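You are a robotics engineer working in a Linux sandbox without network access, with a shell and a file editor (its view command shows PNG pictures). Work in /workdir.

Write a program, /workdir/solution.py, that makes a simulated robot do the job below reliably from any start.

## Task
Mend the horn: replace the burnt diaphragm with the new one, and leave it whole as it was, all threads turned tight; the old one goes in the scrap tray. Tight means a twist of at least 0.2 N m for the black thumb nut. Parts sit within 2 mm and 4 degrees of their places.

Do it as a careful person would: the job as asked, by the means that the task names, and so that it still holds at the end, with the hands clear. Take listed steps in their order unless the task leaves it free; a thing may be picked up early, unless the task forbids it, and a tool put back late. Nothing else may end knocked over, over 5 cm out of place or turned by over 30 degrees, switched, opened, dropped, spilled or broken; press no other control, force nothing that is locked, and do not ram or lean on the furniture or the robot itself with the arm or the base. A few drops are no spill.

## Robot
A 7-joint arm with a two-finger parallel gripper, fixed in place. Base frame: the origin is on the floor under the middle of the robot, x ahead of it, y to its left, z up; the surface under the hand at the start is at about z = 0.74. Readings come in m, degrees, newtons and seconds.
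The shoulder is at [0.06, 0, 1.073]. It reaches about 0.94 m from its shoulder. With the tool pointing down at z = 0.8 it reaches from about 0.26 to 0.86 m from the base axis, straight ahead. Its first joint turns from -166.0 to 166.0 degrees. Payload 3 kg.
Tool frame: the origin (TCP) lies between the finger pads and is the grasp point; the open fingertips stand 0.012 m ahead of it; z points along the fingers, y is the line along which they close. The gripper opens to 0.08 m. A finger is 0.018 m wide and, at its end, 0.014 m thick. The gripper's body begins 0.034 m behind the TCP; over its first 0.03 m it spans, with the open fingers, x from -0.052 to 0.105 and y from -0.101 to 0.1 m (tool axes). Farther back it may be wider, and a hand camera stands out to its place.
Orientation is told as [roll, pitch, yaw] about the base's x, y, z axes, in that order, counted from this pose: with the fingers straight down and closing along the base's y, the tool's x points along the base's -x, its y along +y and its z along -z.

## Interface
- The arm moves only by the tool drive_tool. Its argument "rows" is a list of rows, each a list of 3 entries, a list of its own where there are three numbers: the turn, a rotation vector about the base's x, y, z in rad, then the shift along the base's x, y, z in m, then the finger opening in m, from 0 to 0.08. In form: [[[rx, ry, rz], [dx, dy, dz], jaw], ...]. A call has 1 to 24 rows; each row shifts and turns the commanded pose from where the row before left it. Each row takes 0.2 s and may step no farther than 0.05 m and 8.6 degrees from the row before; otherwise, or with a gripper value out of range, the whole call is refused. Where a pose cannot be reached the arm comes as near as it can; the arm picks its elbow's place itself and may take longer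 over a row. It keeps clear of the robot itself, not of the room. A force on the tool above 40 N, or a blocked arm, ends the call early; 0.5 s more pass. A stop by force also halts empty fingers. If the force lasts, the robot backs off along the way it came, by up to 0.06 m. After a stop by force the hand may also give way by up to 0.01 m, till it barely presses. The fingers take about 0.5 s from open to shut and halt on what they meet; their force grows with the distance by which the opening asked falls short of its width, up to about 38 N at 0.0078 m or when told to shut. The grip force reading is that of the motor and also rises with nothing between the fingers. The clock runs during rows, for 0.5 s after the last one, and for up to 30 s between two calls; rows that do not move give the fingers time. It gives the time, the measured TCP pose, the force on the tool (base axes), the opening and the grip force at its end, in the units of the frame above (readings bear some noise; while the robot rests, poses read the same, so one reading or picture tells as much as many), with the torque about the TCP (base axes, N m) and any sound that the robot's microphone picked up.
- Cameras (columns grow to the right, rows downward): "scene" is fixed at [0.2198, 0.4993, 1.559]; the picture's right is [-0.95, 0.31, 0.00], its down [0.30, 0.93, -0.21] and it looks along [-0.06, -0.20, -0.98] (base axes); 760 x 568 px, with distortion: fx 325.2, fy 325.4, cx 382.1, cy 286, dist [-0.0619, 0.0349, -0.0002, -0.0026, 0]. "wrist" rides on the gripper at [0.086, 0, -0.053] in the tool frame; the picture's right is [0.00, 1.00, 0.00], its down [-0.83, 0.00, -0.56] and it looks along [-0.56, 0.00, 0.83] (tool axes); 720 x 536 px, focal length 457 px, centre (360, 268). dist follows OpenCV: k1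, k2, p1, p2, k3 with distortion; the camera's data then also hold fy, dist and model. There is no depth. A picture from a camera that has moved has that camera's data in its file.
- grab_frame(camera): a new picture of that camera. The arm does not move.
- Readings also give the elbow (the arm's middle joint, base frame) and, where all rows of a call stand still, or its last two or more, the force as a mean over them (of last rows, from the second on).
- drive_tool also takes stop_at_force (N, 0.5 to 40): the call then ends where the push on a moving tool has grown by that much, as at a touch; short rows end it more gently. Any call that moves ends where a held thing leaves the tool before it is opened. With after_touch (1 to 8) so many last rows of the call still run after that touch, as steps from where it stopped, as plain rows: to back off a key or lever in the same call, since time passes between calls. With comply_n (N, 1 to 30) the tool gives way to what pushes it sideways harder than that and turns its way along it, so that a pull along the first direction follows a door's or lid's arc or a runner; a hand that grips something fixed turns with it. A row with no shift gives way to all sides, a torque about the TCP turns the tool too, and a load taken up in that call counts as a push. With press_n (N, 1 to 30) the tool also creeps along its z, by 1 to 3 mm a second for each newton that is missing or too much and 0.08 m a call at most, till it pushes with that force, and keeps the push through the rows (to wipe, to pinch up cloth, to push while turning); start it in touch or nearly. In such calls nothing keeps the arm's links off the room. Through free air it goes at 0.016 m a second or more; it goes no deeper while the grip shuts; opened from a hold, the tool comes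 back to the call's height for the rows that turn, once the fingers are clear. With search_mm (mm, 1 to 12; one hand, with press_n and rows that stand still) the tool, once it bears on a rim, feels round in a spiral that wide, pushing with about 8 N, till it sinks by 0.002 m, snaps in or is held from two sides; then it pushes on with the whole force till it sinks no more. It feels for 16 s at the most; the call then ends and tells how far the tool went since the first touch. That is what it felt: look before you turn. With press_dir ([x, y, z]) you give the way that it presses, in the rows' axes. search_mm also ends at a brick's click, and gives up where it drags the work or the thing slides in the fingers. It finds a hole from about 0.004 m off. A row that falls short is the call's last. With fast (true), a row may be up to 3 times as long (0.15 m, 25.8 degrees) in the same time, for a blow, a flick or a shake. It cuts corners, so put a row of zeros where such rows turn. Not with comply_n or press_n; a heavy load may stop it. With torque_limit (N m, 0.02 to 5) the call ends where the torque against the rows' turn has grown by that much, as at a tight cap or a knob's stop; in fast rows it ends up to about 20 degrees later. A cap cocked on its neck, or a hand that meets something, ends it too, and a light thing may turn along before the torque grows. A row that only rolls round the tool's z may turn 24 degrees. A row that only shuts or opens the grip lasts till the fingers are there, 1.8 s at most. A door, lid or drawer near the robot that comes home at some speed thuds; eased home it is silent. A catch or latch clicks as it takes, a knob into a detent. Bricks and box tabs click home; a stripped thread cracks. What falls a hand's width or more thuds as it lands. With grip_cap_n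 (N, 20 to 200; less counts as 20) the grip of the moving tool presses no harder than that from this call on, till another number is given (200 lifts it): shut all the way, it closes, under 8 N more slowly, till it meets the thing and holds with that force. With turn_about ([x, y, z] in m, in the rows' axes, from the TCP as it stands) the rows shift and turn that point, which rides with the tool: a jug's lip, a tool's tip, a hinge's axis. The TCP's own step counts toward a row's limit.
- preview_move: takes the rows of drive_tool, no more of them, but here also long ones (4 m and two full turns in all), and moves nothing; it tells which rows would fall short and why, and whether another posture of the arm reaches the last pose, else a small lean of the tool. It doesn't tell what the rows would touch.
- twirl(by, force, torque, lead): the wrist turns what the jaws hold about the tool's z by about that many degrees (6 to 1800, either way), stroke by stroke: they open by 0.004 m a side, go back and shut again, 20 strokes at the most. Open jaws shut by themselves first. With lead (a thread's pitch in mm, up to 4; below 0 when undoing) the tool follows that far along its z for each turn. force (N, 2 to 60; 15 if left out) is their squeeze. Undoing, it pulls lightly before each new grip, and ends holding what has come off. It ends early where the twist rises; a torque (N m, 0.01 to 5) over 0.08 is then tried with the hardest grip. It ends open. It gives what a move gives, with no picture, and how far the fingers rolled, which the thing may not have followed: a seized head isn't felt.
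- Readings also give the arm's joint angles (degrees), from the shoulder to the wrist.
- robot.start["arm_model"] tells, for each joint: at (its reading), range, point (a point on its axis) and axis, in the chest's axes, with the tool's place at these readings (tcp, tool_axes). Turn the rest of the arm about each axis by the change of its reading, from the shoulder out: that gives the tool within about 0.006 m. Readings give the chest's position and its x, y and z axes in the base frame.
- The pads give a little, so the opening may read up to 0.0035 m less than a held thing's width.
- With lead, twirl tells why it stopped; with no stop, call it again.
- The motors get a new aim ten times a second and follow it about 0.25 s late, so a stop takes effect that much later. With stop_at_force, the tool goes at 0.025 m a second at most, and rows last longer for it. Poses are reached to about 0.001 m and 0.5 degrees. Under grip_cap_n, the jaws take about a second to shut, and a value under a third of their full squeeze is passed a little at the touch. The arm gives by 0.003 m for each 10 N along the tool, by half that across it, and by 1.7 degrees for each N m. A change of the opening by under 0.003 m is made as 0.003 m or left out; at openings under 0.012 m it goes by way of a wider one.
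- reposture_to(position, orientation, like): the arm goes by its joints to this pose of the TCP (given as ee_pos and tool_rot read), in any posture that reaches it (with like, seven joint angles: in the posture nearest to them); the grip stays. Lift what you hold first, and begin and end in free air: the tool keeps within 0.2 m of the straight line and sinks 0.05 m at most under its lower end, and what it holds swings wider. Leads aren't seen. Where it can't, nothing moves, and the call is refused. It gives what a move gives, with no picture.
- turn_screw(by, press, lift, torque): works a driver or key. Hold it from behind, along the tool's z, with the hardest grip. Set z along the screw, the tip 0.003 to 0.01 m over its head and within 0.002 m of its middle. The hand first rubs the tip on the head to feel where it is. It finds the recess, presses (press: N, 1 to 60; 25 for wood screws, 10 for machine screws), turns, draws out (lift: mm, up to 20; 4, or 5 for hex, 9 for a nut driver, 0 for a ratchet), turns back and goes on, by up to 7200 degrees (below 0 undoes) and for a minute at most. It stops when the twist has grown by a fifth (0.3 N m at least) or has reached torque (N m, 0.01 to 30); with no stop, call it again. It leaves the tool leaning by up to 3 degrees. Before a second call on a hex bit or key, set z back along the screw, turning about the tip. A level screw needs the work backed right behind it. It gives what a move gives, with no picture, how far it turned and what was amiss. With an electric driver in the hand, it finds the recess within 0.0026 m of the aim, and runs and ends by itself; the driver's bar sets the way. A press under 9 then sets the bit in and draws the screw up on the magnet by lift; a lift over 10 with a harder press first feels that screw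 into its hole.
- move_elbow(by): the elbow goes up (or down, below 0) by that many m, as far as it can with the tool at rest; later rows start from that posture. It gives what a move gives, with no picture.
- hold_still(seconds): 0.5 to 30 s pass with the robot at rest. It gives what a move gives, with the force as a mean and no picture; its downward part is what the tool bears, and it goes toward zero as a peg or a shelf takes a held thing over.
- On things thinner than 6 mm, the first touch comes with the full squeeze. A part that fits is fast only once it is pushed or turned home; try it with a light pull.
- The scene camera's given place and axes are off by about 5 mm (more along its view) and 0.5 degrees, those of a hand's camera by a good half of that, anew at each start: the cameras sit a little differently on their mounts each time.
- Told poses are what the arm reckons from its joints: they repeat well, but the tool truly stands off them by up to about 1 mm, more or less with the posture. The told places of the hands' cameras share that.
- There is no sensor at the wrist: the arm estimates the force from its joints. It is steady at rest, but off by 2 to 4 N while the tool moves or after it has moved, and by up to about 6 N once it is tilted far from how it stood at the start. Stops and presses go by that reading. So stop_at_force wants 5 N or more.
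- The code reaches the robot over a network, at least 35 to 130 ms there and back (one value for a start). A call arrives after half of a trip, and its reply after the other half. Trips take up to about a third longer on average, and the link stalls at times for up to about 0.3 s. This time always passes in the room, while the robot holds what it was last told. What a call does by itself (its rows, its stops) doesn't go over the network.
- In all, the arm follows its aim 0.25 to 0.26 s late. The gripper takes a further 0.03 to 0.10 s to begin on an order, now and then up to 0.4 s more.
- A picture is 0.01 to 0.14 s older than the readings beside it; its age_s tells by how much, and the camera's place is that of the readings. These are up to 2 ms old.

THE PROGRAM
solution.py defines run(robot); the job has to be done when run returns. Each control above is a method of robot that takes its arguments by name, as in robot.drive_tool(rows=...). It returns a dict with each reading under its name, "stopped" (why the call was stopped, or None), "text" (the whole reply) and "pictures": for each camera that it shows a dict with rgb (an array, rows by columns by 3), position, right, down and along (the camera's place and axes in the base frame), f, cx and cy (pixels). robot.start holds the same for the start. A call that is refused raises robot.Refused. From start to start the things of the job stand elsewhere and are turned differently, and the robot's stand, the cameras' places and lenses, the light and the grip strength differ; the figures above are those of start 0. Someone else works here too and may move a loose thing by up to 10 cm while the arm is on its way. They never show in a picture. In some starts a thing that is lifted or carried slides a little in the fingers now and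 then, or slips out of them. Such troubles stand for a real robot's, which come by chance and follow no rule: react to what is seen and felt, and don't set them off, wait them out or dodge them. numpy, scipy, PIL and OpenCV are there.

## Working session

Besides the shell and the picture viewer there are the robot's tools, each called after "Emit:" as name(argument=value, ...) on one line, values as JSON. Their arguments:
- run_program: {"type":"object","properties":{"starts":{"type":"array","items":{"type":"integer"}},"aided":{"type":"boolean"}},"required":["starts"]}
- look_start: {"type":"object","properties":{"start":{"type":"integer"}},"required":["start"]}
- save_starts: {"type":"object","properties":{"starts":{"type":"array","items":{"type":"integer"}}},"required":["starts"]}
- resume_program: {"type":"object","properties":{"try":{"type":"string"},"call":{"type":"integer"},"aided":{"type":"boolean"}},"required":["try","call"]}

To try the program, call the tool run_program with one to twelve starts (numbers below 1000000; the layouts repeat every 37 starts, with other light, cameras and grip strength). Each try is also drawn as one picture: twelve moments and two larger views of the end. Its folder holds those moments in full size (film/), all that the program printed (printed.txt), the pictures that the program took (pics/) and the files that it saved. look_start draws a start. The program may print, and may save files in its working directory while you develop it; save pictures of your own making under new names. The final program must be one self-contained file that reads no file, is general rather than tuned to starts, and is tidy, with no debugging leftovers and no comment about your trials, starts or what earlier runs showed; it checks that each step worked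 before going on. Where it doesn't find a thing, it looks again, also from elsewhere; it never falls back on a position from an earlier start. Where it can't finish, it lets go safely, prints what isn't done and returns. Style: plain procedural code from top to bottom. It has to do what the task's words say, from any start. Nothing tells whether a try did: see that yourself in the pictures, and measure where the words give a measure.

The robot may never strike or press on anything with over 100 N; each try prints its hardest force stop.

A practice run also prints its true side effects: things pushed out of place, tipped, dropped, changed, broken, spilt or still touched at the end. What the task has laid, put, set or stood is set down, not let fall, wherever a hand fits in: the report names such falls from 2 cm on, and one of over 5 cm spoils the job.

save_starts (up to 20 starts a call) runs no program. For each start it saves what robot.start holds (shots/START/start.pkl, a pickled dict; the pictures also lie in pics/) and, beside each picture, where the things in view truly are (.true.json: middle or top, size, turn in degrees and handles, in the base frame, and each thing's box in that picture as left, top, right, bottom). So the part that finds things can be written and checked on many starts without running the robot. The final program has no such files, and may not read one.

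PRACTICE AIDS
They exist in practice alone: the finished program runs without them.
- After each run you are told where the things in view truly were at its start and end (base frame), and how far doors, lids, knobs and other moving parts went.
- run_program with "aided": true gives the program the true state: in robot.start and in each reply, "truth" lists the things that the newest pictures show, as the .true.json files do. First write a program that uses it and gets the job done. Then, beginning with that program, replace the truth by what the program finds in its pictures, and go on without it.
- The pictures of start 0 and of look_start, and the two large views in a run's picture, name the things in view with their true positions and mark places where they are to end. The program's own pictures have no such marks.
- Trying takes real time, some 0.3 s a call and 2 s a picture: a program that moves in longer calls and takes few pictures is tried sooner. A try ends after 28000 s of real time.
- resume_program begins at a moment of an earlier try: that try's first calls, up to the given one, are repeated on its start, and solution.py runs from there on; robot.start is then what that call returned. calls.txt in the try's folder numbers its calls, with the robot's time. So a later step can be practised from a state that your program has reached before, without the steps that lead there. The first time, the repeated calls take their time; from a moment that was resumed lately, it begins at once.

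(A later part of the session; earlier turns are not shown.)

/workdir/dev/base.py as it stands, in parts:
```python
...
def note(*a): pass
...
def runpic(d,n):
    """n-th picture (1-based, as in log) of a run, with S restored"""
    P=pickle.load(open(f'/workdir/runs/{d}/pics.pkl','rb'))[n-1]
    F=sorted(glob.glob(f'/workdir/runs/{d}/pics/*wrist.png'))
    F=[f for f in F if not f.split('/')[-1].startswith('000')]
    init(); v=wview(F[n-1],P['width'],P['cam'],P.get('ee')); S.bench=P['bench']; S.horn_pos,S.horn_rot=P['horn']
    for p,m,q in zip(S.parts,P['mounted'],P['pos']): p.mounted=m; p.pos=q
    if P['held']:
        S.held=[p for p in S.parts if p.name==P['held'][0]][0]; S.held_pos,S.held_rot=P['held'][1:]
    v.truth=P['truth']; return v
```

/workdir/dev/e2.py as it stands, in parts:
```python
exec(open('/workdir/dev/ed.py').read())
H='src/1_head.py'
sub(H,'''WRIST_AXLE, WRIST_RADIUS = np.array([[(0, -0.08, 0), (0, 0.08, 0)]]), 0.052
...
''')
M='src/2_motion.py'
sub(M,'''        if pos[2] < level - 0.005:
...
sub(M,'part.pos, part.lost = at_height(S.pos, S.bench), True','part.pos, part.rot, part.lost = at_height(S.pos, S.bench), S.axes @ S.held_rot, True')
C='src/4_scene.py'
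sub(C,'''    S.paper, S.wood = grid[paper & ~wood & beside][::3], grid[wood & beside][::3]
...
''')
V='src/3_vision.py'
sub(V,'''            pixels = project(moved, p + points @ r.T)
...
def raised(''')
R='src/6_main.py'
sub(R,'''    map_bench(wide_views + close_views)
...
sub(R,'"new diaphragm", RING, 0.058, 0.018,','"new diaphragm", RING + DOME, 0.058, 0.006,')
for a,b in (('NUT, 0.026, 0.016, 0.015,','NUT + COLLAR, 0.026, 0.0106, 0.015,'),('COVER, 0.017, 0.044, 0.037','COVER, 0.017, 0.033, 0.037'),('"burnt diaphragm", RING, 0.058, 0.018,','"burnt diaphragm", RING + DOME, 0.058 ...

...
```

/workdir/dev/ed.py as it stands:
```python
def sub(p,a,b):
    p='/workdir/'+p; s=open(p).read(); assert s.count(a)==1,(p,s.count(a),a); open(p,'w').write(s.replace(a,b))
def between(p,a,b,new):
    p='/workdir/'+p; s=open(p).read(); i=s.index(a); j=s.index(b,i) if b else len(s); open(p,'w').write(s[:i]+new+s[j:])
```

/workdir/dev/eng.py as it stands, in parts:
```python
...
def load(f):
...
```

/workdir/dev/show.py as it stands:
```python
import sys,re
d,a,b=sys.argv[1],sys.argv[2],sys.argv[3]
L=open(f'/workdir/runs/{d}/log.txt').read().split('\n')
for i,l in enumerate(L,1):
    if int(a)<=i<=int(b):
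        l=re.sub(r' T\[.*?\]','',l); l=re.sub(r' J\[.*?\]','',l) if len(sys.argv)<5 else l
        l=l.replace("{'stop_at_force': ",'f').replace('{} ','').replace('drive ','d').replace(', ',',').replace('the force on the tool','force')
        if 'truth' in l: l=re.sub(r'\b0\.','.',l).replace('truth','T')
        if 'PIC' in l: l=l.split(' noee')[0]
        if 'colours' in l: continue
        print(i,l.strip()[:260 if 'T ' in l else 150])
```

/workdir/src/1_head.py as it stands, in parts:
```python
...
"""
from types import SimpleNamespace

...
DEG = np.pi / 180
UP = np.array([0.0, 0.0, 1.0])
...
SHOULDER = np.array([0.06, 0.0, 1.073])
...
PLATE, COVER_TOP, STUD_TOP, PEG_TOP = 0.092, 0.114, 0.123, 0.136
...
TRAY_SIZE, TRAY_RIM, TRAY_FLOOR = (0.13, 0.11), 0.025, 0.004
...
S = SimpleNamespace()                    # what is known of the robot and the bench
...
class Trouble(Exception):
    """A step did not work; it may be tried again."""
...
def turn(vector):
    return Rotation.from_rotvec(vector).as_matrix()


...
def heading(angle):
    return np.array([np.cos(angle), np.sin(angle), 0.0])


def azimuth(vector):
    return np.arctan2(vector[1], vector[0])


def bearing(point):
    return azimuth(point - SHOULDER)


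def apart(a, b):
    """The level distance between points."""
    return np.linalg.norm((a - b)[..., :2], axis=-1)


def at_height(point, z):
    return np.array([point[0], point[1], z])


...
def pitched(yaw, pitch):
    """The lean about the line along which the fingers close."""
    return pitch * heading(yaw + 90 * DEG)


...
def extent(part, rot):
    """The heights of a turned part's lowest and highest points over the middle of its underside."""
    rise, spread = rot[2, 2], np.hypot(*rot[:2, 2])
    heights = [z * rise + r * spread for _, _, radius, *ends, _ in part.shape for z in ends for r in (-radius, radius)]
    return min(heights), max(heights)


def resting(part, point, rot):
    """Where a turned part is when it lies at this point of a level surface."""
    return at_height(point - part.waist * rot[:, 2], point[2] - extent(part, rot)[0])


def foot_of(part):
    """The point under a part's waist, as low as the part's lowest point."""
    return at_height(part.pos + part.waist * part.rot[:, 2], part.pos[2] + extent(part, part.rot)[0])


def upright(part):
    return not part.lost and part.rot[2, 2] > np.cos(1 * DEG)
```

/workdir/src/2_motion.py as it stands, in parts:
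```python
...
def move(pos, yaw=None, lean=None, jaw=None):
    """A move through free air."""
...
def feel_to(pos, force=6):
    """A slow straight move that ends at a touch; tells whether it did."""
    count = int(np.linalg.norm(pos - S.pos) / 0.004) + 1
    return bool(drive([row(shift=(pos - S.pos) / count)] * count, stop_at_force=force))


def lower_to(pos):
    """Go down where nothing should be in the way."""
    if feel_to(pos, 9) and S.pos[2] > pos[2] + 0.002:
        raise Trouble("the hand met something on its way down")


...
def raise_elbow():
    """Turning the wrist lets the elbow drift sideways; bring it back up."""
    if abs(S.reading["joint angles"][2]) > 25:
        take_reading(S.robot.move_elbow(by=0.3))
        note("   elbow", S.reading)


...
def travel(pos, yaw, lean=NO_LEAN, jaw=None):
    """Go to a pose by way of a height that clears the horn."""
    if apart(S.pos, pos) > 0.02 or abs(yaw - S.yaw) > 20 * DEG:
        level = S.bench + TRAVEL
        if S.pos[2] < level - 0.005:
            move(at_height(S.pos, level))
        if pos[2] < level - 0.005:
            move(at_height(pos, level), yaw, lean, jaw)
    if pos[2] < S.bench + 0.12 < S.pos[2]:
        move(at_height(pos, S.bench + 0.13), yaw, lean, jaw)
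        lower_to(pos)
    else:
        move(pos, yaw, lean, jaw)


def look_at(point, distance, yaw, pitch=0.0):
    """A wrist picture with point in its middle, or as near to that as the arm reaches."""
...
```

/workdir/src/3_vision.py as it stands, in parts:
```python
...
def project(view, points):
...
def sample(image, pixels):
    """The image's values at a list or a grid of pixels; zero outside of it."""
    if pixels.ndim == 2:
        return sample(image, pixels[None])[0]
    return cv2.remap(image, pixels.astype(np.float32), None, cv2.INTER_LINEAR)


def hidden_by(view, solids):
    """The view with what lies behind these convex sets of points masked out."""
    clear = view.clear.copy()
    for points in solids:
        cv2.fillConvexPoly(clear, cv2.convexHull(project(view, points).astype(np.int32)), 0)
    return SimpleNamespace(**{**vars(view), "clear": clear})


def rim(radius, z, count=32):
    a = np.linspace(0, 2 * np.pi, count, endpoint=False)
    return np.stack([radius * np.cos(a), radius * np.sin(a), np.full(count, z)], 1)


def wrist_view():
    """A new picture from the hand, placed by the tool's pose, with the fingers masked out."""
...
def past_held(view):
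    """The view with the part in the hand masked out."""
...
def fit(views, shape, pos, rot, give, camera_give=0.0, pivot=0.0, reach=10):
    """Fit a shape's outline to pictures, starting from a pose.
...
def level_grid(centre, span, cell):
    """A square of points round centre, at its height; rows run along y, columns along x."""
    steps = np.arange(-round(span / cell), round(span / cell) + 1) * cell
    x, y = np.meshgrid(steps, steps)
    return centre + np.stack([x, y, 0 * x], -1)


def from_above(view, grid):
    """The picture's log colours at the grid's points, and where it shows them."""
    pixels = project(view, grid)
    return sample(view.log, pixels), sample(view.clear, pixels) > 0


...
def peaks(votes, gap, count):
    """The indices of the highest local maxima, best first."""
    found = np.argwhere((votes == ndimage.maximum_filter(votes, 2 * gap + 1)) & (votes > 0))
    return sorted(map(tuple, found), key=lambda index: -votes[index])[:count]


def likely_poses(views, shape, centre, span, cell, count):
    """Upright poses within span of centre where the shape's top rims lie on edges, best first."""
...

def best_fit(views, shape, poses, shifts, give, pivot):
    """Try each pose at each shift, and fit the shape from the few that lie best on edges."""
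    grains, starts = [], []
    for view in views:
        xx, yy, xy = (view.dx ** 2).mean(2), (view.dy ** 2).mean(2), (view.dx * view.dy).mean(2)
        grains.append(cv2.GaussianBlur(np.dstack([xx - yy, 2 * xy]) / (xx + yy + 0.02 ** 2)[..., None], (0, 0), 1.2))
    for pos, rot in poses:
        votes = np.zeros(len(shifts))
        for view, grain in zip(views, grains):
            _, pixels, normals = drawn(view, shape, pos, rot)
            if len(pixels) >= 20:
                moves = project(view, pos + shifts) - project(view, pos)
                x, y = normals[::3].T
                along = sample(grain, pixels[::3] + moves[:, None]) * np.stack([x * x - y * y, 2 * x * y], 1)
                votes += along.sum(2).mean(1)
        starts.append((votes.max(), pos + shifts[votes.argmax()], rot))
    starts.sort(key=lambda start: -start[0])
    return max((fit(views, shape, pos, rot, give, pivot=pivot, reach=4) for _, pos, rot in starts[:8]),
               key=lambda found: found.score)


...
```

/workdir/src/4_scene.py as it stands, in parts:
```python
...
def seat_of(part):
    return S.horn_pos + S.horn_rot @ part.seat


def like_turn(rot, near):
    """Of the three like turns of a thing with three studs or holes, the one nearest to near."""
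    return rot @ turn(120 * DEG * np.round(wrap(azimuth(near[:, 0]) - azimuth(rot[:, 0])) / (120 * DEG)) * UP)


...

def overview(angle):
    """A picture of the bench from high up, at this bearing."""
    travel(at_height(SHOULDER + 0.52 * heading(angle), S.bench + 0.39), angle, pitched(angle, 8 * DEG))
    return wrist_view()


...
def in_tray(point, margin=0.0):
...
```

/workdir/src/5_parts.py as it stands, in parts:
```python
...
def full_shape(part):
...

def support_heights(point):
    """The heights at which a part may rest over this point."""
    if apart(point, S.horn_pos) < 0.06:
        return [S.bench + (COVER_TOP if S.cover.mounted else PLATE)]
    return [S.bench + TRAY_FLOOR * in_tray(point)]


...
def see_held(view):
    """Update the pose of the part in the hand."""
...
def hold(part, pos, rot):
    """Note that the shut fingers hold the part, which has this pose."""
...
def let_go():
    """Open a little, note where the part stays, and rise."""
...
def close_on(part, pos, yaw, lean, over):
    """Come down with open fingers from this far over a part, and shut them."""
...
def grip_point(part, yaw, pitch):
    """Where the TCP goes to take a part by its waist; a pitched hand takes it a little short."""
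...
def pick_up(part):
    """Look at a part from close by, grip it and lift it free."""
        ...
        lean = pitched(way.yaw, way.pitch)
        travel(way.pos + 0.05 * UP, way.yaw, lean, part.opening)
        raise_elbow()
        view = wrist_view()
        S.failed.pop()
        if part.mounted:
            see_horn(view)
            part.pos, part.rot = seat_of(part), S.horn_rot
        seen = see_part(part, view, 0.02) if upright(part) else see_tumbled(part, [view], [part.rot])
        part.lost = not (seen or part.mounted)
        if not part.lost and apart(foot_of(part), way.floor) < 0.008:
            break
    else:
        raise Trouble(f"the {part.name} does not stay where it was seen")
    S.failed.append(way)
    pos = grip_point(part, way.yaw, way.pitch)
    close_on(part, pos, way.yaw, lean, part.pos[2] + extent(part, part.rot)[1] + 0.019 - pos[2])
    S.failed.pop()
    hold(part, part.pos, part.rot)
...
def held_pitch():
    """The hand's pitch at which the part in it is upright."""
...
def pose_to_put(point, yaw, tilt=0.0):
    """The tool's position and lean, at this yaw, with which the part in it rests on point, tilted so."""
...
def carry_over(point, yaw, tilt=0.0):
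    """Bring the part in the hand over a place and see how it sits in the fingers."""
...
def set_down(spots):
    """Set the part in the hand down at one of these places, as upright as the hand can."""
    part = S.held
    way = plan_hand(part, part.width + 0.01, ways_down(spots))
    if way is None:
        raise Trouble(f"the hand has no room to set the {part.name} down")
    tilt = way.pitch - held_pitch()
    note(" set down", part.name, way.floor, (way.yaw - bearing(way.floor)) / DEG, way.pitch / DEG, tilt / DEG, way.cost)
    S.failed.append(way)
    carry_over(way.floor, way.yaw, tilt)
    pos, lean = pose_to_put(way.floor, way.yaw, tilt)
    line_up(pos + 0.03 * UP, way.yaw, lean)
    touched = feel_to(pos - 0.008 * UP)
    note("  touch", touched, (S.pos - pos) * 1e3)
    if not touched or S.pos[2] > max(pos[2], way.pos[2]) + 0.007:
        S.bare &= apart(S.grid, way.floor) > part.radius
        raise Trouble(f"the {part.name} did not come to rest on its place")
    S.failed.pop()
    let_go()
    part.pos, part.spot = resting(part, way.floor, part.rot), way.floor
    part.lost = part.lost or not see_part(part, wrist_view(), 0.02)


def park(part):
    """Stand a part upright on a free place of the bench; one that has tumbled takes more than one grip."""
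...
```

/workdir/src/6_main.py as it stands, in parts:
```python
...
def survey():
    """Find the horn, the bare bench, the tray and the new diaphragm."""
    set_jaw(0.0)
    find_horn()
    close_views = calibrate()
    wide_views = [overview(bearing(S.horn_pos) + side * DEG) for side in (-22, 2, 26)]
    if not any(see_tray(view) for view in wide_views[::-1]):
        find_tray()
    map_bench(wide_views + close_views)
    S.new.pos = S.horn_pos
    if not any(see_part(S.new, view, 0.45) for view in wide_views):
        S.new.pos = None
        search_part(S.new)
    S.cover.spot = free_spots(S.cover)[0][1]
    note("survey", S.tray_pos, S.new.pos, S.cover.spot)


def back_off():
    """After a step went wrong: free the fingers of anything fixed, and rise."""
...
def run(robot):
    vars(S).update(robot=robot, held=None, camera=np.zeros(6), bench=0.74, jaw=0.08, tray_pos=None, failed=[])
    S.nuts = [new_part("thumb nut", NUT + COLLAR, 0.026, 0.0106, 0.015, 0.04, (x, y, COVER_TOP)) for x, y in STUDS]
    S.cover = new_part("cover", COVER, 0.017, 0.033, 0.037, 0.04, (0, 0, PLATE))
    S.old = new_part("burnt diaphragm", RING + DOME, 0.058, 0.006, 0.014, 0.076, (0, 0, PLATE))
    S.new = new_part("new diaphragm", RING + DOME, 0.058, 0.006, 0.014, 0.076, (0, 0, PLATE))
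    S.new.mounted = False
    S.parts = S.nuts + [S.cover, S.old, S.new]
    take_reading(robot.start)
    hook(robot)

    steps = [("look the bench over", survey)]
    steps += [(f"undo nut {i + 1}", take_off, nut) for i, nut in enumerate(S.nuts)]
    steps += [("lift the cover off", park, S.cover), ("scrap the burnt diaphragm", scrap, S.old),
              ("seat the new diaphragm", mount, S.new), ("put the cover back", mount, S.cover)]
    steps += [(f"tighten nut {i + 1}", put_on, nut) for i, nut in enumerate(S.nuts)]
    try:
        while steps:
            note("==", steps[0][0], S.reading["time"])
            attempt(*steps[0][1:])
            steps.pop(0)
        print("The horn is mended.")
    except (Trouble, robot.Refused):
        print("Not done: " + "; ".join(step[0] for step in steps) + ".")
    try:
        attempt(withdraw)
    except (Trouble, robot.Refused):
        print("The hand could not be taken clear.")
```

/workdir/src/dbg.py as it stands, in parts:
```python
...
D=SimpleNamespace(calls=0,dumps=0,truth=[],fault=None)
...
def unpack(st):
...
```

```bash
cd /workdir; python3 dev/show.py 020_start5 30 400 j | cut -c1-170 | tail -42; python3 - <<'E'
from PIL import Image
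import glob
F=[f for f in sorted(glob.glob('runs/020_start5/pics/*wrist.png'))][-6:]
W=Image.new('RGB',(1500,744))
for i,f in enumerate(F): W.paste(Image.open(f).resize((500,372)),((i%3)*500,(i//3)*372))
W.save('view/a.png')
E
```

```text
63 d12 t226.3 p[0.2437,0.4869,0.926] r[0.2,0.1,-128.0] F[1.3,-2.3,-1.3] w0.0362 g0 J[23,10,45,132,-12,40,-153]
64 PIC 8 held None
65 T horn[.538,.451,.801] y51 t0; diap[.754,.504,.749] y65 t0; cove[.538,.451,.854] y51 t0; nut[.502,.48,.862] y51 t0; nut[.53,.405,.862] y51 t0; nut[.201,.433,.753] y75 
66 d23 t231.6 p[0.2056,0.4025,1.0012] r[-0.2,9.9,71.9] F[0.5,-2.3,-1.3] w0.0362 g0 J[20,-15,49,138,11,61,-11]
67 PIC 9 held None
68 T horn[.538,.451,.801] y51 t0; diap[.754,.504,.749] y65 t0; cove[.538,.451,.854] y51 t0; nut[.502,.48,.862] y51 t0; nut[.53,.405,.862] y51 t0; nut[.201,.433,.753] y75 
69 RESULT {'name': 'black thumb nut','centre': [0.201,0.433,0.753],'size': [0.026,0.026,0.016],'yaw': 75.0,'tilt': 90,'foot_top_z': [0.735,0.771]}
70 == side
71 state call 124
72 d16 t235.6 p[0.2001,0.4334,0.9241] r[0.0,50.3,165.1] F[-1.4,-1.4,-3.3] w0.0403 g0 J[27,15,61,136,-65,75,-33]
73 d3 t236.8 p[0.2015,0.4323,0.8703] r[0.2,49.9,165.0] F[-0.3,-1.6,-2.2] w0.0403 g0 J[32,26,56,135,-73,78,-25]
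74 d16 f9} t240.6 p[0.2016,0.4325,0.8076] r[0.1,49.9,165.0] F[-1.1,-2.2,-2.4] w0.0403 g0 J[38,36,49,132,-80,79,-19]
75 elbow t241.9 p[0.2014,0.4325,0.8075] r[0.2,49.9,165.0] F[-1.1,-0.4,-1.4] w0.0403 g0 J[59,27,27,132,-71,67,-22]
76 PIC 10 held None
77 T horn[.538,.451,.801] y51 t0; diap[.754,.504,.749] y65 t0; cove[.538,.451,.854] y51 t0; nut[.502,.48,.862] y51 t0; nut[.53,.405,.862] y51 t0; nut[.201,.433,.753] y75 
78 d2 t243.1 p[0.2008,0.4332,0.7978] r[0.2,49.9,165.0] F[-0.2,-1.6,-1.2] w0.0403 g0 J[59,29,27,132,-72,67,-21]
79 d11 f9} t245.9 p[0.2002,0.433,0.7572] r[0.2,49.9,165.0] F[-1.3,-1.9,-2.5] w0.0403 g0 J[61,35,24,129,-76,67,-17]
80 d2 t246.9 p[0.2016,0.433,0.7572] r[-0.5,50.1,165.0] F[-1.1,-1.5,-2.0] w0.0403 g0 J[61,35,24,129,-77,66,-16]
81 d2 t247.9 p[0.2013,0.4328,0.7572] r[0.0,49.9,165.0] F[-1.4,-1.6,-1.8] w0.0403 g0 J[61,35,24,129,-76,66,-17]
82 d3 t249.4 p[0.2013,0.4328,0.7572] r[0.0,49.9,165.0] F[-1.4,-1.5,-1.8] w0.0250 g51 J[61,35,24,129,-76,66,-17]
83 d4 f15} t250.8 p[0.2015,0.4332,0.7703] r[0.0,49.9,165.0] F[-1.0,-0.9,-3.2] w0.0250 g51 J[60,33,25,130,-75,67,-18]
84 d12 t253.8 p[0.2028,0.4291,0.8] r[0.1,-32.0,165.1] F[1.7,-1.0,0.0] w0.0250 g51 J[-7,49,60,140,-26,30,-91]
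85 elbow t255.8 p[0.2032,0.4289,0.7995] r[0.0,-32.0,165.1] F[0.9,-0.9,-1.3] w0.0250 g51 J[34,23,29,139,37,33,-137]
86 PIC 11 held thumb nut
87 T horn[.538,.451,.801] y51 t0; diap[.754,.504,.749] y65 t0; cove[.538,.451,.854] y51 t0; nut[.502,.48,.862] y51 t0; nut[.53,.405,.862] y51 t0; nut[.199,.43,.8] y41 t17
88 held thumb nut 0.7976 82 [-9.499,0.0159,-4.016] [37.0426,0.3314,43.7098] -0.0006201
89 d2 t257.0 p[0.204,0.4289,0.7737] r[-0.6,-32.3,165.1] F[1.7,0.8,-1.1] w0.0250 g51 J[35,27,27,137,39,30,-139]
90 d9 f6} t259.1 p[0.2045,0.4291,0.7551] r[-0.5,-32.3,165.1] F[1.4,-1.1,1.0] w0.0250 g51 J[35,31,27,136,38,28,-140] stopped in row 7: force changed by as
91 TOUCH True [0.2269,0.1814,6.0181] -171.9
92 d2 t260.1 p[0.2044,0.429,0.7552] r[-0.5,-32.3,165.1] F[1.2,-1.2,0.3] w0.0358 g0 J[35,31,27,136,38,28,-140]
93 d3 t261.3 p[0.2039,0.429,0.805] r[-0.5,-32.2,165.1] F[0.4,-1.3,-1.4] w0.0358 g0 J[33,22,29,139,38,34,-137]
94 d4 t262.7 p[0.2034,0.4286,0.9254] r[-0.5,-32.2,165.2] F[3.1,-0.1,-1.1] w0.0358 g0 J[30,2,31,140,39,52,-131]
95 d15 t266.3 p[0.179,0.3615,0.9251] r[-0.1,0.1,71.7] F[1.1,-1.5,-0.7] w0.0358 g0 J[27,-19,48,157,23,37,-17]
96 PIC 12 held None
97 d12 t269.5 p[0.2628,0.3962,0.9253] r[0.3,0.0,152.1] F[0.2,-1.7,-2.5] w0.0358 g0 J[27,-4,35,147,4,36,-92]
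98 PIC 13 held None
99 d12 t272.7 p[0.2444,0.4862,0.925] r[-0.1,-0.3,-127.8] F[0.8,-1.3,-1.4] w0.0358 g0 J[29,10,39,132,-9,40,-156]
100 PIC 14 held None
101 d23 t278.0 p[0.2046,0.4028,1.0] r[-0.2,10.2,71.9] F[0.8,-2.3,-1.9] w0.0358 g0 J[28,-12,41,138,8,61,-8]
102 PIC 15 held None
103 RESULT None
104 
```

View /workdir/view/a.png

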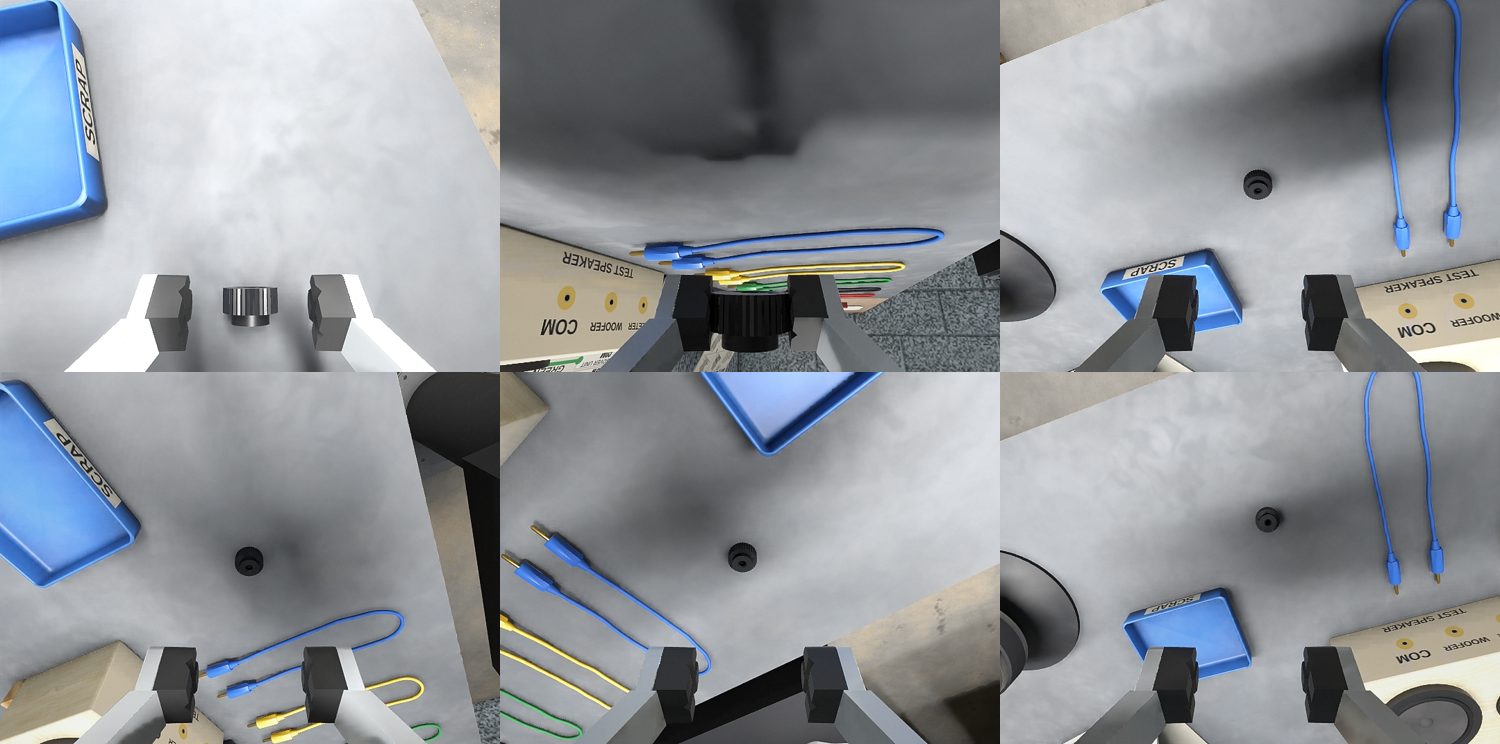

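```bash
cd /workdir; cat > dev/e3.py <<'E'
exec(open('/workdir/dev/ed.py').read())
P='src/5_parts.py'
between(P,'def see_tumbled(','def see_held(','''def all_turns(part, step):
    """Turns about this far apart in which the part may have come to lie."""
    tilts = np.arange(0, 31 * DEG if part is S.cover else 181 * DEG, step)
    return [turn(pitched(yaw, tilt)) for tilt in tilts
            for yaw in np.linspace(0, 2 * np.pi, int(2 * np.pi * np.sin(tilt) / step) + 1, endpoint=False)]


def fit_tumbled(part, views, foot, turns, lifts):
    """The part's best fit near foot, or lifted over it, in one of these turns."""
    shifts = np.vstack([level_grid(lift * UP, 0.012, 0.0015).reshape(-1, 3) for lift in lifts])
    return best_fit([past_held(view) for view in views], part.shape, [(resting(part, foot, rot), rot) for rot in turns],
                    shifts, [0.002, 0.002, 0.002, 5 * DEG, 5 * DEG, 0], part.waist)


def see_tumbled(part, views, turns):
    return True


def search_part(part):
    pass


''')
E
python3 dev/e3.py; cd dev; cat > t8.py <<'E'
exec(open('base.py').read())
def runpic2(d,n):
    P=pickle.load(open(f'/workdir/runs/{d}/pics.pkl','rb'))[n-1]
    F=[f for f in sorted(glob.glob(f'/workdir/runs/{d}/pics/*wrist.png')) if not f.split('/')[-1].startswith('000')]
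    return len(F)
print(runpic2('020_start5',1))
ims=[]
for ns in ((6,7,8),(12,13,14),(6,7),(12,13),(6,),(12,),(9,),(15,)):
    V=[runpic('020_start5',n) for n in ns]; part=S.nuts[0]
    t=time.time(); f=fit_tumbled(part,V,np.array([0.204,0.428,S.bench]),all_turns(part,15*DEG),np.arange(0,0.013,0.003))
    print(ns,round(time.time()-t,1),round(f.score,2),f.count,f.pos+0.008*f.rot[:,2],np.degrees(np.arccos(f.rot[2,2])).round(),np.degrees(azimuth(f.rot[:,2])).round(),((f.pos[2]+extent(part,f.rot)[0]-S.bench)*1e3).round(1))
    for tl in (0,45,90,135,180):
        g=fit_tumbled(part,V,np.array([0.204,0.428,S.bench]),[r for r in all_turns(part,15*DEG) if abs(np.degrees(np.arccos(np.clip(r[2,2],-1,1)))-tl)<1],np.arange(0,0.013,0.003))
        print('   ',tl,round(g.score,2),np.degrees(np.arccos(g.rot[2,2])).round(),((g.pos[2]+extent(part,g.rot)[0]-S.bench)*1e3).round(1),end=';')
    print()
E
python3 t8.py
```

```text
16
(6, 7, 8) 1.0 0.37 200 [0.2136 0.434  0.7638] 118.0 0.0 8.8
    0 0.08 3.0 -0.8;    45 0.11 45.0 3.0;    90 0.21 93.0 11.5;    135 0.12 137.0 12.2;    180 0.09 177.0 11.3;
(12, 13, 14) 1.1 0.35 93 [0.214  0.415  0.7573] 107.0 28.0 2.9
    0 0.07 1.0 5.8;    45 0.12 46.0 6.0;    90 0.24 93.0 8.8;    135 0.12 135.0 5.4;    180 0.07 179.0 11.7;
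(6, 7) 0.6 0.46 127 [0.2183 0.4398 0.7641] 60.0 173.0 11.8
    0 0.11 2.0 -0.4;    45 0.16 44.0 11.7;    90 0.2 85.0 -0.6;    135 0.16 137.0 12.1;    180 0.08 178.0 8.5;
(12, 13) 0.7 0.52 122 [0.2136 0.4371 0.767 ] 118.0 -0.0 12.0
    0 0.08 2.0 2.8;    45 0.18 46.0 11.9;    90 0.17 95.0 -0.8;    135 0.17 137.0 12.2;    180 0.09 178.0 2.4;
(6,) 0.1 0.0 0 [0.192  0.416  0.7479] 0.0 0.0 0.0
    0 0.0 0.0 0.0;    45 0.0 45.0 0.0;    90 0.0 90.0 0.0;    135 0.0 135.0 0.0;    180 0.0 180.0 0.0;
(12,) 0.1 0.0 0 [0.192  0.416  0.7479] 0.0 0.0 0.0
    0 0.0 0.0 0.0;    45 0.0 45.0 0.0;    90 0.0 90.0 0.0;    135 0.0 135.0 0.0;    180 0.0 180.0 0.0;
(9,) 0.1 0.0 0 [0.192  0.416  0.7479] 0.0 0.0 0.0
    0 0.0 0.0 0.0;    45 0.0 45.0 0.0;    90 0.0 90.0 0.0;    135 0.0 135.0 0.0;    180 0.0 180.0 0.0;
(15,) 0.1 0.0 0 [0.192  0.416  0.7479] 0.0 0.0 0.0
    0 0.0 0.0 0.0;    45 0.0 45.0 0.0;    90 0.0 90.0 0.0;    135 0.0 135.0 0.0;    180 0.0 180.0 0.0;
```

```bash
cd /workdir/dev; python3 - <<'E'
exec(open('/workdir/dev/ed.py').read())
sub('dev/base.py',"""    P=pickle.load(open(f'/workdir/runs/{d}/pics.pkl','rb'))[n-1]""","""    PP=pickle.load(open(f'/workdir/runs/{d}/pics.pkl','rb')); P=PP[n-1]""")
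sub('dev/base.py',"""    F=[f for f in F if not f.split('/')[-1].startswith('000')]""","""    F=F[-len(PP):]""")
sub('dev/base.py',"    if P['held']:","    for p,r in zip(S.parts,P.get('rot',[])): p.rot=r\n    if 'tray' in P: S.tray_pos,S.tray_yaw=P['tray']\n    if P['held']:")
E
python3 t8.py
```

```text
16
(6, 7, 8) 1.7 0.64 359 [0.2007 0.4329 0.7535] 90.0 -14.0 0.8
    0 0.33 8.0 0.4;    45 0.39 43.0 -0.4;    90 0.66 91.0 0.7;    135 0.4 140.0 0.5;    180 0.38 177.0 0.8;
(12, 13, 14) 1.6 0.78 403 [0.1942 0.4324 0.7483] 179.0 169.0 0.2
    0 0.52 0.0 -1.0;    45 0.42 42.0 -0.4;    90 0.41 88.0 -2.8;    135 0.31 137.0 -0.2;    180 0.78 180.0 0.2;
(6, 7) 1.1 0.64 239 [0.2009 0.4327 0.7538] 90.0 -15.0 1.1
    0 0.35 4.0 -1.3;    45 0.43 47.0 -1.7;    90 0.64 90.0 1.1;    135 0.42 135.0 -2.7;    180 0.41 175.0 5.3;
(12, 13) 1.2 0.79 269 [0.1943 0.4322 0.7485] 180.0 45.0 0.5
    0 0.75 0.0 -4.5;    45 0.47 40.0 1.4;    90 0.42 89.0 1.4;    135 0.43 136.0 -1.7;    180 0.79 180.0 0.5;
(6,) 0.6 0.45 98 [0.197  0.4258 0.7581] 33.0 -84.0 6.6
    0 0.36 3.0 8.5;    45 0.44 44.0 3.0;    90 0.39 90.0 6.1;    135 0.42 134.0 0.0;    180 0.24 177.0 -1.2;
(12,) 0.5 0.81 134 [0.1935 0.4291 0.753 ] 179.0 -109.0 4.9
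    0 0.77 1.0 -1.1;    45 0.76 40.0 5.1;    90 0.56 87.0 2.5;    135 0.67 138.0 0.6;    180 0.81 179.0 4.9;
(9,) 0.5 0.73 123 [0.2011 0.4328 0.7528] 90.0 -15.0 0.1
    0 0.4 2.0 11.7;    45 0.39 46.0 12.2;    90 0.73 90.0 0.1;    135 0.4 133.0 5.9;    180 0.4 178.0 3.0;
(15,) 0.5 0.83 100 [0.1936 0.4294 0.7535] 1.0 -14.0 5.5
    0 0.83 1.0 5.5;    45 0.67 45.0 -0.5;    90 0.51 93.0 -0.3;    135 0.53 138.0 9.4;    180 0.76 179.0 8.1;
```

```bash
cd /workdir; cat > dev/e4.py <<'E'
exec(open('/workdir/dev/ed.py').read())
P='src/5_parts.py'
between(P,'def support_heights(','def see_held(','''def support_under(point):
    """The point of the horn's top, the tray's floor or the bench that lies under or over this one."""
    if apart(point, S.horn_pos) < 0.056:
        return at_height(point, S.bench + (COVER_TOP if S.cover.mounted else PLATE))
    return at_height(point, S.bench + TRAY_FLOOR * in_tray(point))


def past_others(view, part):
    """The view with the parts that are like this one masked out."""
    poses = [(seat_of(other), S.horn_rot) if other.mounted else (other.pos, other.rot) for other in S.parts
             if other is not part and other.shape == part.shape and not other.lost]
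    radius, bottom, top = part.shape[0][2:5]
    points = np.vstack([rim(radius + 0.001, bottom), rim(radius + 0.001, top)])
    return hidden_by(view, [pos + points @ rot.T for pos, rot in poses])


def looks_like(part, view, found):
    """Whether the colours are the part's: a diaphragm's ring is red, a nut darker than its ground."""
    def colours(points):
        pixels = project(view, points)
        return sample(view.log, pixels)[sample(view.clear, pixels) > 0]

    radius, bottom, top = part.shape[0][2:5]
    inside = colours(found.pos + np.vstack([rim(0.82 * radius, bottom), rim(0.82 * radius, top)]) @ found.rot.T)
    around = colours(found.pos + rim(2.2 * radius, 0))
    if min(len(inside), len(around)) < 6:
        return False
    red = np.percentile(inside[:, 0] - inside[:, 1], 60) > 0.2
    if part in S.nuts:
        return not red and np.percentile(inside[:, 1], 25) < np.percentile(around[:, 1], 75) - 0.1
    return red == (part is not S.cover)


def see_upright(part, view):
    """Update a standing part's pose if the picture shows it close to where it was."""
    shape, view = full_shape(part), past_others(view, part)
    give = [0.003, 0.003, 0.0005, 0, 0, 3 * DEG * (part is S.cover)]
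    starts = [(part.pos, part.rot)] + likely_poses([view], shape, part.pos, 0.02, 0.001, 3)
    found = max((fit([view], shape, pos, rot, give, reach=6) for pos, rot in starts), key=lambda f: f.score)
    note("  see", part.name, found.score, found.count, found.pos, looks_like(part, view, found))
    if found.score < 0.45 or found.count < 50 or not looks_like(part, view, found):
        return False
    part.pos, part.rot = found.pos, like_turn(found.rot, part.rot)
    return True


def all_turns(part, step):
    """Turns, about this far apart, in which the part may have come to lie."""
    tilts = np.arange(0, 31 * DEG if part is S.cover else 181 * DEG, step)
    return [turn(pitched(yaw, tilt)) for tilt in tilts
            for yaw in np.linspace(0, 2 * np.pi, int(2 * np.pi * np.sin(tilt) / step) + 1, endpoint=False)]


def find_lying(part, views, foot, turns, lifts=(0,)):
    """The part's best fit near foot, or lifted so far over it, in one of these turns; or None."""
    views = [past_others(view, part) for view in views]
    shifts = np.vstack([level_grid(lift * UP, 0.015, 0.0015).reshape(-1, 3) for lift in lifts])
    fits = best_fits(views, part.shape, [(resting(part, foot, rot), rot) for rot in turns], shifts,
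                     [0.002, 0.002, 0.002, 5 * DEG, 5 * DEG, 0], part.waist)
    for found in fits:
        gap = found.pos[2] + extent(part, found.rot)[0] - foot[2]
        found.score -= 40 * max(-gap - 0.0015, 0) + 5 * np.clip(gap, 0, 0.01)
    fits = [f for f in fits if f.count > 50 * len(views) and any(looks_like(part, view, f) for view in views)]
    found = max(fits, key=lambda f: f.score, default=None)
    note("  lying", part.name, len(views), foot, found and found.score, found and found.pos, found and found.rot[:, 2])
    return found if found is not None and found.score > 0.45 else None


def see_part(part, view):
    """Update a loose part's pose from a close picture; tells whether it is still there."""
    if upright(part):
        return see_upright(part, view)
    found = find_lying(part, [view], foot_of(part), [part.rot])
    if found is not None:
        part.pos, part.rot = found.pos, found.rot
    return found is not None


def sightings(part, view, centre, span):
    """Places within span of centre where the picture shows something like the part, best first."""
    cell, view, fits = 0.002, past_others(view, part), []
    for middle, reach in ((at_height(centre, S.bench), span), (support_under(S.horn_pos), 0.05)):
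        grid = level_grid(middle, reach, cell)
        colours, seen = from_above(view, grid + 0.01 * UP)
        tone = colours[..., 0] * (part not in S.nuts) - colours[..., 1]
        near, wide = (ndimage.gaussian_filter(tone * seen, k * part.radius / cell)
                      / (ndimage.gaussian_filter(1.0 * seen, k * part.radius / cell) + 1e-6) for k in (0.5, 1.2))
        blobs = np.where(seen & (near - wide > 0.08), near - wide, 0)
        places = [grid[index] for index in peaks(blobs, 6, 8)]
        places += [pos for pos, _ in likely_poses([view], part.shape, middle, reach, cell, 4)]
        feet = [support_under(place) for place in places]
        fits += [find_lying(part, [view], foot, all_turns(part, 30 * DEG))
                 for foot in feet if abs(foot[2] - middle[2]) < 0.01]
    return [support_under(found.pos + part.waist * found.rot[:, 2])
            for found in sorted(filter(None, fits), key=lambda f: -f.score)]


def inspect(part, foot):
    """Look at a place from three sides; if the part lies there, note how."""
    views = [look_at(foot + 0.01 * UP, 0.3, bearing(foot) + side * DEG) for side in (-70, 10, 90)]
    lifts = np.arange(0, 0.013 if foot[2] < S.bench + 0.05 else 0.034, 0.003)
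    found = find_lying(part, views, foot, all_turns(part, 15 * DEG), lifts)
    if found is None:
        return False
    part.pos, part.lost = found.pos, False
    if found.rot[2, 2] < np.cos(5 * DEG):
        part.rot = found.rot
    else:
        part.rot = turn(azimuth(part.rot[:, 0]) * UP)
        if abs(found.pos[2] - foot[2]) < 0.003:
            part.pos[2] = foot[2]
    return True


def search_views(part):
    """Pictures with the middle and span of what they show: round where the part was, then all over the bench."""
    if part.pos is not None:
        place = at_height(part.pos, S.bench)
        for side in (0, 80):
            yield look_at(place, 0.4, bearing(place) + side * DEG, 10 * DEG), place, 0.25
    for out in (0.52, 0.38):
        for side in (0, 22, -22, 44, -44):
            angle = bearing(S.horn_pos) + side * DEG
            yield overview(angle, out), SHOULDER + (out + 0.15) * heading(angle), 0.35


def search_part(part, views=None):
    """Find a part that is lost, and how it lies."""
    checked = []
    for view, centre, span in views or search_views(part):
        places = [p for p in sightings(part, view, centre, span) if all(apart(p, c) > 0.012 for c in checked)]
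        for place in places[:2]:
            if inspect(part, place):
                return
            checked.append(place)
    raise Trouble(f"the {part.name} was not found")


''')
sub(P,'''        seen = see_part(part, view, 0.02) if upright(part) else see_tumbled(part, [view], [part.rot])
        part.lost = not (seen or part.mounted)
''','''        part.lost = not (see_part(part, view) or part.mounted)
''')
sub(P,'see_part(part, wrist_view(), 0.02)','see_part(part, wrist_view())')
V='src/3_vision.py'
sub(V,'def best_fit(','def best_fits(')
sub(V,'''    return max((fit(views, shape, pos, rot, give, pivot=pivot, reach=4) for _, pos, rot in starts[:8]),
               key=lambda found: found.score)
''','''    return [fit(views, shape, pos, rot, give, pivot=pivot, reach=4) for _, pos, rot in starts[:4 * len(views)]]
''')
C='src/4_scene.py'
sub(C,'''def overview(angle):
    """A picture of the bench from high up, at this bearing."""
    travel(at_height(SHOULDER + 0.52 * heading(angle)''','''def overview(angle, out=0.52):
    """A picture of the bench from high up, at this bearing and this far out."""
    travel(at_height(SHOULDER + out * heading(angle)''')
R='src/6_main.py'
between(R,'    S.new.pos = S.horn_pos','    S.cover.spot','''    search_part(S.new, chain([(view, S.horn_pos, 0.45) for view in wide_views], search_views(S.new)))
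''')
sub(R,'S.new.mounted = False','S.new.mounted, S.new.lost = False, True')
sub('src/1_head.py','from types import','from itertools import chain\nfrom types import')
M='src/2_motion.py'
sub(M,'''        move(at_height(pos, S.bench + 0.13), yaw, lean, jaw)
        lower_to(pos)
    else:
        move(pos, yaw, lean, jaw)
''','''        move(at_height(pos, S.bench + 0.13), yaw, lean, jaw)
        raise_elbow()
        lower_to(pos)
    else:
        move(pos, yaw, lean, jaw)
''')
E
python3 dev/e4.py; cat > dev/x3.py <<'E'
def grab(part,yaw,pitch):
    lean=pitched(yaw,pitch); pos=grip_point(part,yaw,pitch)
    travel(pos+0.05*UP,yaw,lean,part.opening); raise_elbow(); note('SEEN',see_part(part,wrist_view())); pos=grip_point(part,yaw,pitch)
    close_on(part,pos,yaw,lean,0.045); hold(part,part.pos,part.rot); feel_to(pos+0.012*UP,15)
def put(part,point,yaw,pitch):
    tilt=pitch-held_pitch()
    carry_over(point,yaw,tilt); pos,lean=pose_to_put(point,yaw,tilt); move(pos+0.025*UP,yaw,lean)
    t=feel_to(pos-0.008*UP); note('TOUCH',t,(S.pos-pos)*1e3,tilt/DEG); let_go()
    search_part(part); note('RESULT',part.pos,part.rot[:,2])
def experiment():
    unpack(pickle.load(open('/workdir/runs/019_start5/state_73.pkl','rb'))); D.calls=73
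    part=S.new; spot=np.array([0.34,0.39,S.bench]); yaw=165*DEG
    try:
        pick_up(S.nuts[0]); set_down([(0,np.array([0.66,0.33,S.bench]))])
        pick_up(part); set_down([(0,spot)])
        grab(part,yaw,50*DEG); put(part,spot,-10*DEG,-40*DEG)
        note('==','side')
        grab(part,azimuth(part.rot[:,2])%(2*np.pi)-np.pi,-34*DEG) if 0 else None
        a=azimuth(part.rot[:,2])%(2*np.pi)   # the top points this way
        grab(part,a,-36*DEG); put(part,spot,165*DEG,48*DEG)
        note('==','inverted')
        park(part)
        note('==','righted')
    except Trouble as e: note('TROUBLE',e); back_off()
    return True
E
sh src/exp.sh x3.py
```

```text
(no output)
```

Emit:
resume_program(try="019_start5", call=73, aided=true)

```text
start 5: the program ran to its end; ended at 268 s after 69 calls; force stops 0; side effects: none; picture: runs/021_start5/film.png
truly, at the start (base frame, m): horn driver middle [0.536, 0.451, 0.801], turned 51.0 degrees; diaphragm middle [0.754, 0.504, 0.749], turned 65.0 degrees; driver cover middle [0.536, 0.451, 0.854], turned 51.0 degrees; black thumb nut middle [0.5, 0.479, 0.862], turned 51.0 degrees; black thumb nut middle [0.529, 0.405, 0.862], turned 51.0 degrees; black thumb nut middle [0.578, 0.468, 0.862], turned 51.0 degrees; scrap tray top [0.33, 0.55, 0.744], turned 0.0 degrees
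truly, at the end (base frame, m): horn driver middle [0.538, 0.451, 0.801], turned 51.0 degrees; diaphragm middle [0.337, 0.394, 0.769], turned -100.0 degrees; driver cover middle [0.538, 0.451, 0.854], turned 51.0 degrees; black thumb nut middle [0.502, 0.48, 0.862], turned 51.0 degrees; black thumb nut middle [0.53, 0.405, 0.862], turned 51.0 degrees; black thumb nut middle [0.658, 0.33, 0.748], turned 146.0 degrees; scrap tray top [0.33, 0.55, 0.744], turned 0.0 degrees; scrap tray middle [0.33, 0.55, 0.752], turned 0.0 degrees; blue lead middle [0.05, 0.414, 0.743]
```

```bash
cd /workdir; cat > dev/key.py <<'E'
import sys,re
d=sys.argv[1]; a=int(sys.argv[2]) if len(sys.argv)>2 else 0; b=int(sys.argv[3]) if len(sys.argv)>3 else 10**6
for i,l in enumerate(open(f'/workdir/runs/{d}/log.txt'),1):
    if not a<=i<=b: continue
    if l.startswith('   ') and not ('left the' in l or 'limit' in l or 'heard' in l): continue
    if l.startswith(('  pull','  tighten','  horn',' state','  tray','twirl','  calib')): continue
    if l.startswith('  lying') and ' 1 [' in l and 'v' not in sys.argv[4:]: continue
    if l.startswith('   '): l=re.sub(r' [rFTJ]\[.*?\]','',l)
    print(i,l.rstrip().replace(', ',',').replace('thumb ','').replace(' diaphragm','')[:150])
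E
python3 dev/key.py 021_start5 0 999 v; tail -4 runs/021_start5/log.txt | cut -c1-250
```

```text
1  pick nut [0.229,0.4391,0.74] [0.0,0.0,1.0] 10 0 0
5   see nut 0.6938 99 [0.2288,0.4393,0.7401] True
14  set down nut [0.66,0.33,0.7399] 70 -0.1 0 0.0665
21   held nut 0.6678 72 [0.3428,-0.0155,15.2546] [-0.3562,0.9109,-57.2874] -0.0009189
24   touch True [0.1136,0.0201,0.4453]
29   see nut 0.6457 99 [0.6581,0.3297,0.74] True
30  pick new [0.755,0.5035,0.7398] [0.0,0.0,1.0] 30 -26 0.8355
37   see new 0.8486 214 [0.7541,0.5041,0.7398] True
43  set down new [0.34,0.39,0.7399] 0 -25.9 0 0.006073
50   held new 0.3191 141 [2.2935,0.0304,16.5953] [-25.6246,-0.1314,-51.2462] -0.002143
54   touch True [-0.2447,-0.0945,0.5176]
59   see new 0.8347 215 [0.3395,0.3898,0.7401] True
66   see new 0.9779 159 [0.3388,0.3897,0.7398] True
67 SEEN True
85   held new 0.8057 118 [-9.1404,-0.1003,16.5055] [43.3632,0.0081,-37.4492] 0.001564
88 TOUCH True [0.3334,0.0667,-0.1949] -90.2
93 TROUBLE the arm fell short: None
   drive 4 {} t266.1 p[0.3287, 0.3923, 0.9246] r[0.2, -40.9, -10.2] F[-0.4, -1.9, -3.1] T[-0.04, -0.33, 0.14] w0.0675 g0 J[152, 27, -87, 148, -31, 24, 105]  
   drive 12 {} t267.3 p[0.3222, 0.3774, 0.9467] r[-9.6, -30.8, 5.0] F[-0.6, -0.2, -2.5] T[0.02, -0.28, -0.07] w0.0675 g0 J[163, 26, -99, 149, -11, 28, 72]  
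TROUBLE the arm fell short: None
   drive 2 {} t268.3 p[0.3221, 0.3774, 0.9467] r[-9.6, -30.9, 5.0] F[-0.8, -0.3, -2.3] T[-0.03, -0.19, 0.01] w0.0675 g0 J[163, 26, -99, 149, -11, 28, 72]  
```

```bash
cd /workdir; python3 dev/show.py 021_start5 58 95 j | grep -v "T horn" | sed 's/F\[.*\] w/w/' | cut -c1-140
```

```text
59 see new diaphragm 0.8347 215 [0.3395,0.3898,0.7401] True
60 d4 t220.2 p[0.3362,0.3847,0.9253] r[0.2,-25.8,54.0] w0.0678 g0 J[51,-1,3,157,2,-2,-1]
61 d18 t224.6 p[0.3352,0.3918,0.9249] r[0.1,50.0,165.0] w0.0758 g0 J[47,5,20,140,-70,55,-42]
62 d3 t225.8 p[0.3338,0.3914,0.87] r[0.0,50.0,165.3] w0.0758 g0 J[48,13,19,139,-77,55,-34]
63 d16 f9} t229.6 p[0.3336,0.3917,0.806] r[0.0,49.9,165.3] w0.0758 g0 J[49,24,18,135,-84,56,-26]
64 PIC 7 held None
66 see new diaphragm 0.9779 159 [0.3388,0.3897,0.7398] True
67 SEEN True
68 d2 t230.8 p[0.3327,0.3909,0.8014] r[0.0,49.9,164.7] w0.0758 g0 J[49,25,17,135,-84,56,-25]
69 d2 t231.8 p[0.3337,0.3916,0.8015] r[0.0,49.9,164.7] w0.0758 g0 J[49,25,17,135,-84,56,-25]
70 d2 t232.8 p[0.3334,0.3911,0.8013] r[0.0,49.9,165.3] w0.0758 g0 J[49,25,17,135,-85,56,-25]
71 d12 f9} t235.8 p[0.3333,0.3911,0.7569] r[0.0,49.9,165.3] w0.0758 g0 J[50,32,16,132,-89,57,-20]
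72 d2 t236.8 p[0.3337,0.3909,0.7568] r[0.2,50.2,165.0] w0.0758 g0 J[50,32,16,132,-89,57,-20]
73 d2 t237.8 p[0.333,0.3916,0.7559] r[0.2,50.2,165.0] w0.0758 g0 J[51,33,16,132,-89,57,-20]
74 d3 t239.7 p[0.333,0.3916,0.7559] r[0.2,50.2,165.0] w0.0566 g51 J[51,33,16,132,-89,57,-20]
75 d4 f15} t241.1 p[0.3334,0.3909,0.7691] r[0.2,50.2,165.0] w0.0566 g52 J[50,30,16,133,-88,57,-21]
76 d7 t243.1 p[0.3333,0.3908,0.9247] r[0.1,50.2,165.1] w0.0566 g51 J[47,5,21,141,-71,56,-42]
77 d24 t250.8 p[0.3307,0.3911,0.9249] r[-0.3,-40.0,-9.7] w0.0566 g51 J[152,27,-87,148,-29,23,103]
78 d1 t251.6 p[0.3305,0.391,0.9249] r[-0.3,-40.0,-9.6] w0.0566 g51 J[152,27,-87,148,-29,23,103]
79 d3 t252.8 p[0.3301,0.3915,0.8692] r[0.4,-40.0,-10.3] w0.0566 g51 J[138,33,-73,147,-28,15,108]
80 elbow t254.0 p[0.3301,0.3916,0.8693] r[0.3,-40.1,-10.2] w0.0566 g51 J[134,27,-70,146,-42,19,118]
81 d12 f9} t257.0 p[0.3302,0.3916,0.8253] r[0.3,-40.1,-10.3] w0.0566 g51 J[133,42,-64,146,-15,9,102]
82 elbow t258.1 p[0.3299,0.3917,0.8253] r[0.3,-40.1,-10.2] w0.0566 g51 J[130,39,-63,145,-29,11,113]
83 PIC 8 held new diaphragm
85 held new diaphragm 0.8057 118 [-9.1404,-0.1003,16.5055] [43.3632,0.0081,-37.4492] 0.001564
86 d2 t259.3 p[0.3287,0.3923,0.8006] r[0.2,-41.0,-10.2] w0.0566 g51 J[128,43,-60,144,-27,8,115]
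87 d9 f6} t261.6 p[0.3288,0.3922,0.7752] r[0.2,-41.0,-10.2] w0.0566 g51 J[128,50,-56,144,-9,4,103] stopped in row 9: force changed by a
88 TOUCH True [0.3334,0.0667,-0.1949] -90.2
89 d2 t262.8 p[0.3288,0.3922,0.7752] r[0.1,-41.0,-10.2] w0.0675 g0 J[128,50,-56,144,-9,4,103]
90 d3 t264.3 p[0.3281,0.3912,0.8252] r[0.1,-40.9,-10.2] w0.0675 g0 J[133,42,-64,146,-18,10,106]
91 d4 t266.1 p[0.3287,0.3923,0.9246] r[0.2,-40.9,-10.2] w0.0675 g0 J[152,27,-87,148,-31,24,105]
92 d12 t267.3 p[0.3222,0.3774,0.9467] r[-9.6,-30.8,5.0] w0.0675 g0 J[163,26,-99,149,-11,28,72]
93 TROUBLE the arm fell short: None
94 d2 t268.3 p[0.3221,0.3774,0.9467] r[-9.6,-30.9,5.0] w0.0675 g0 J[163,26,-99,149,-11,28,72]
95 
```

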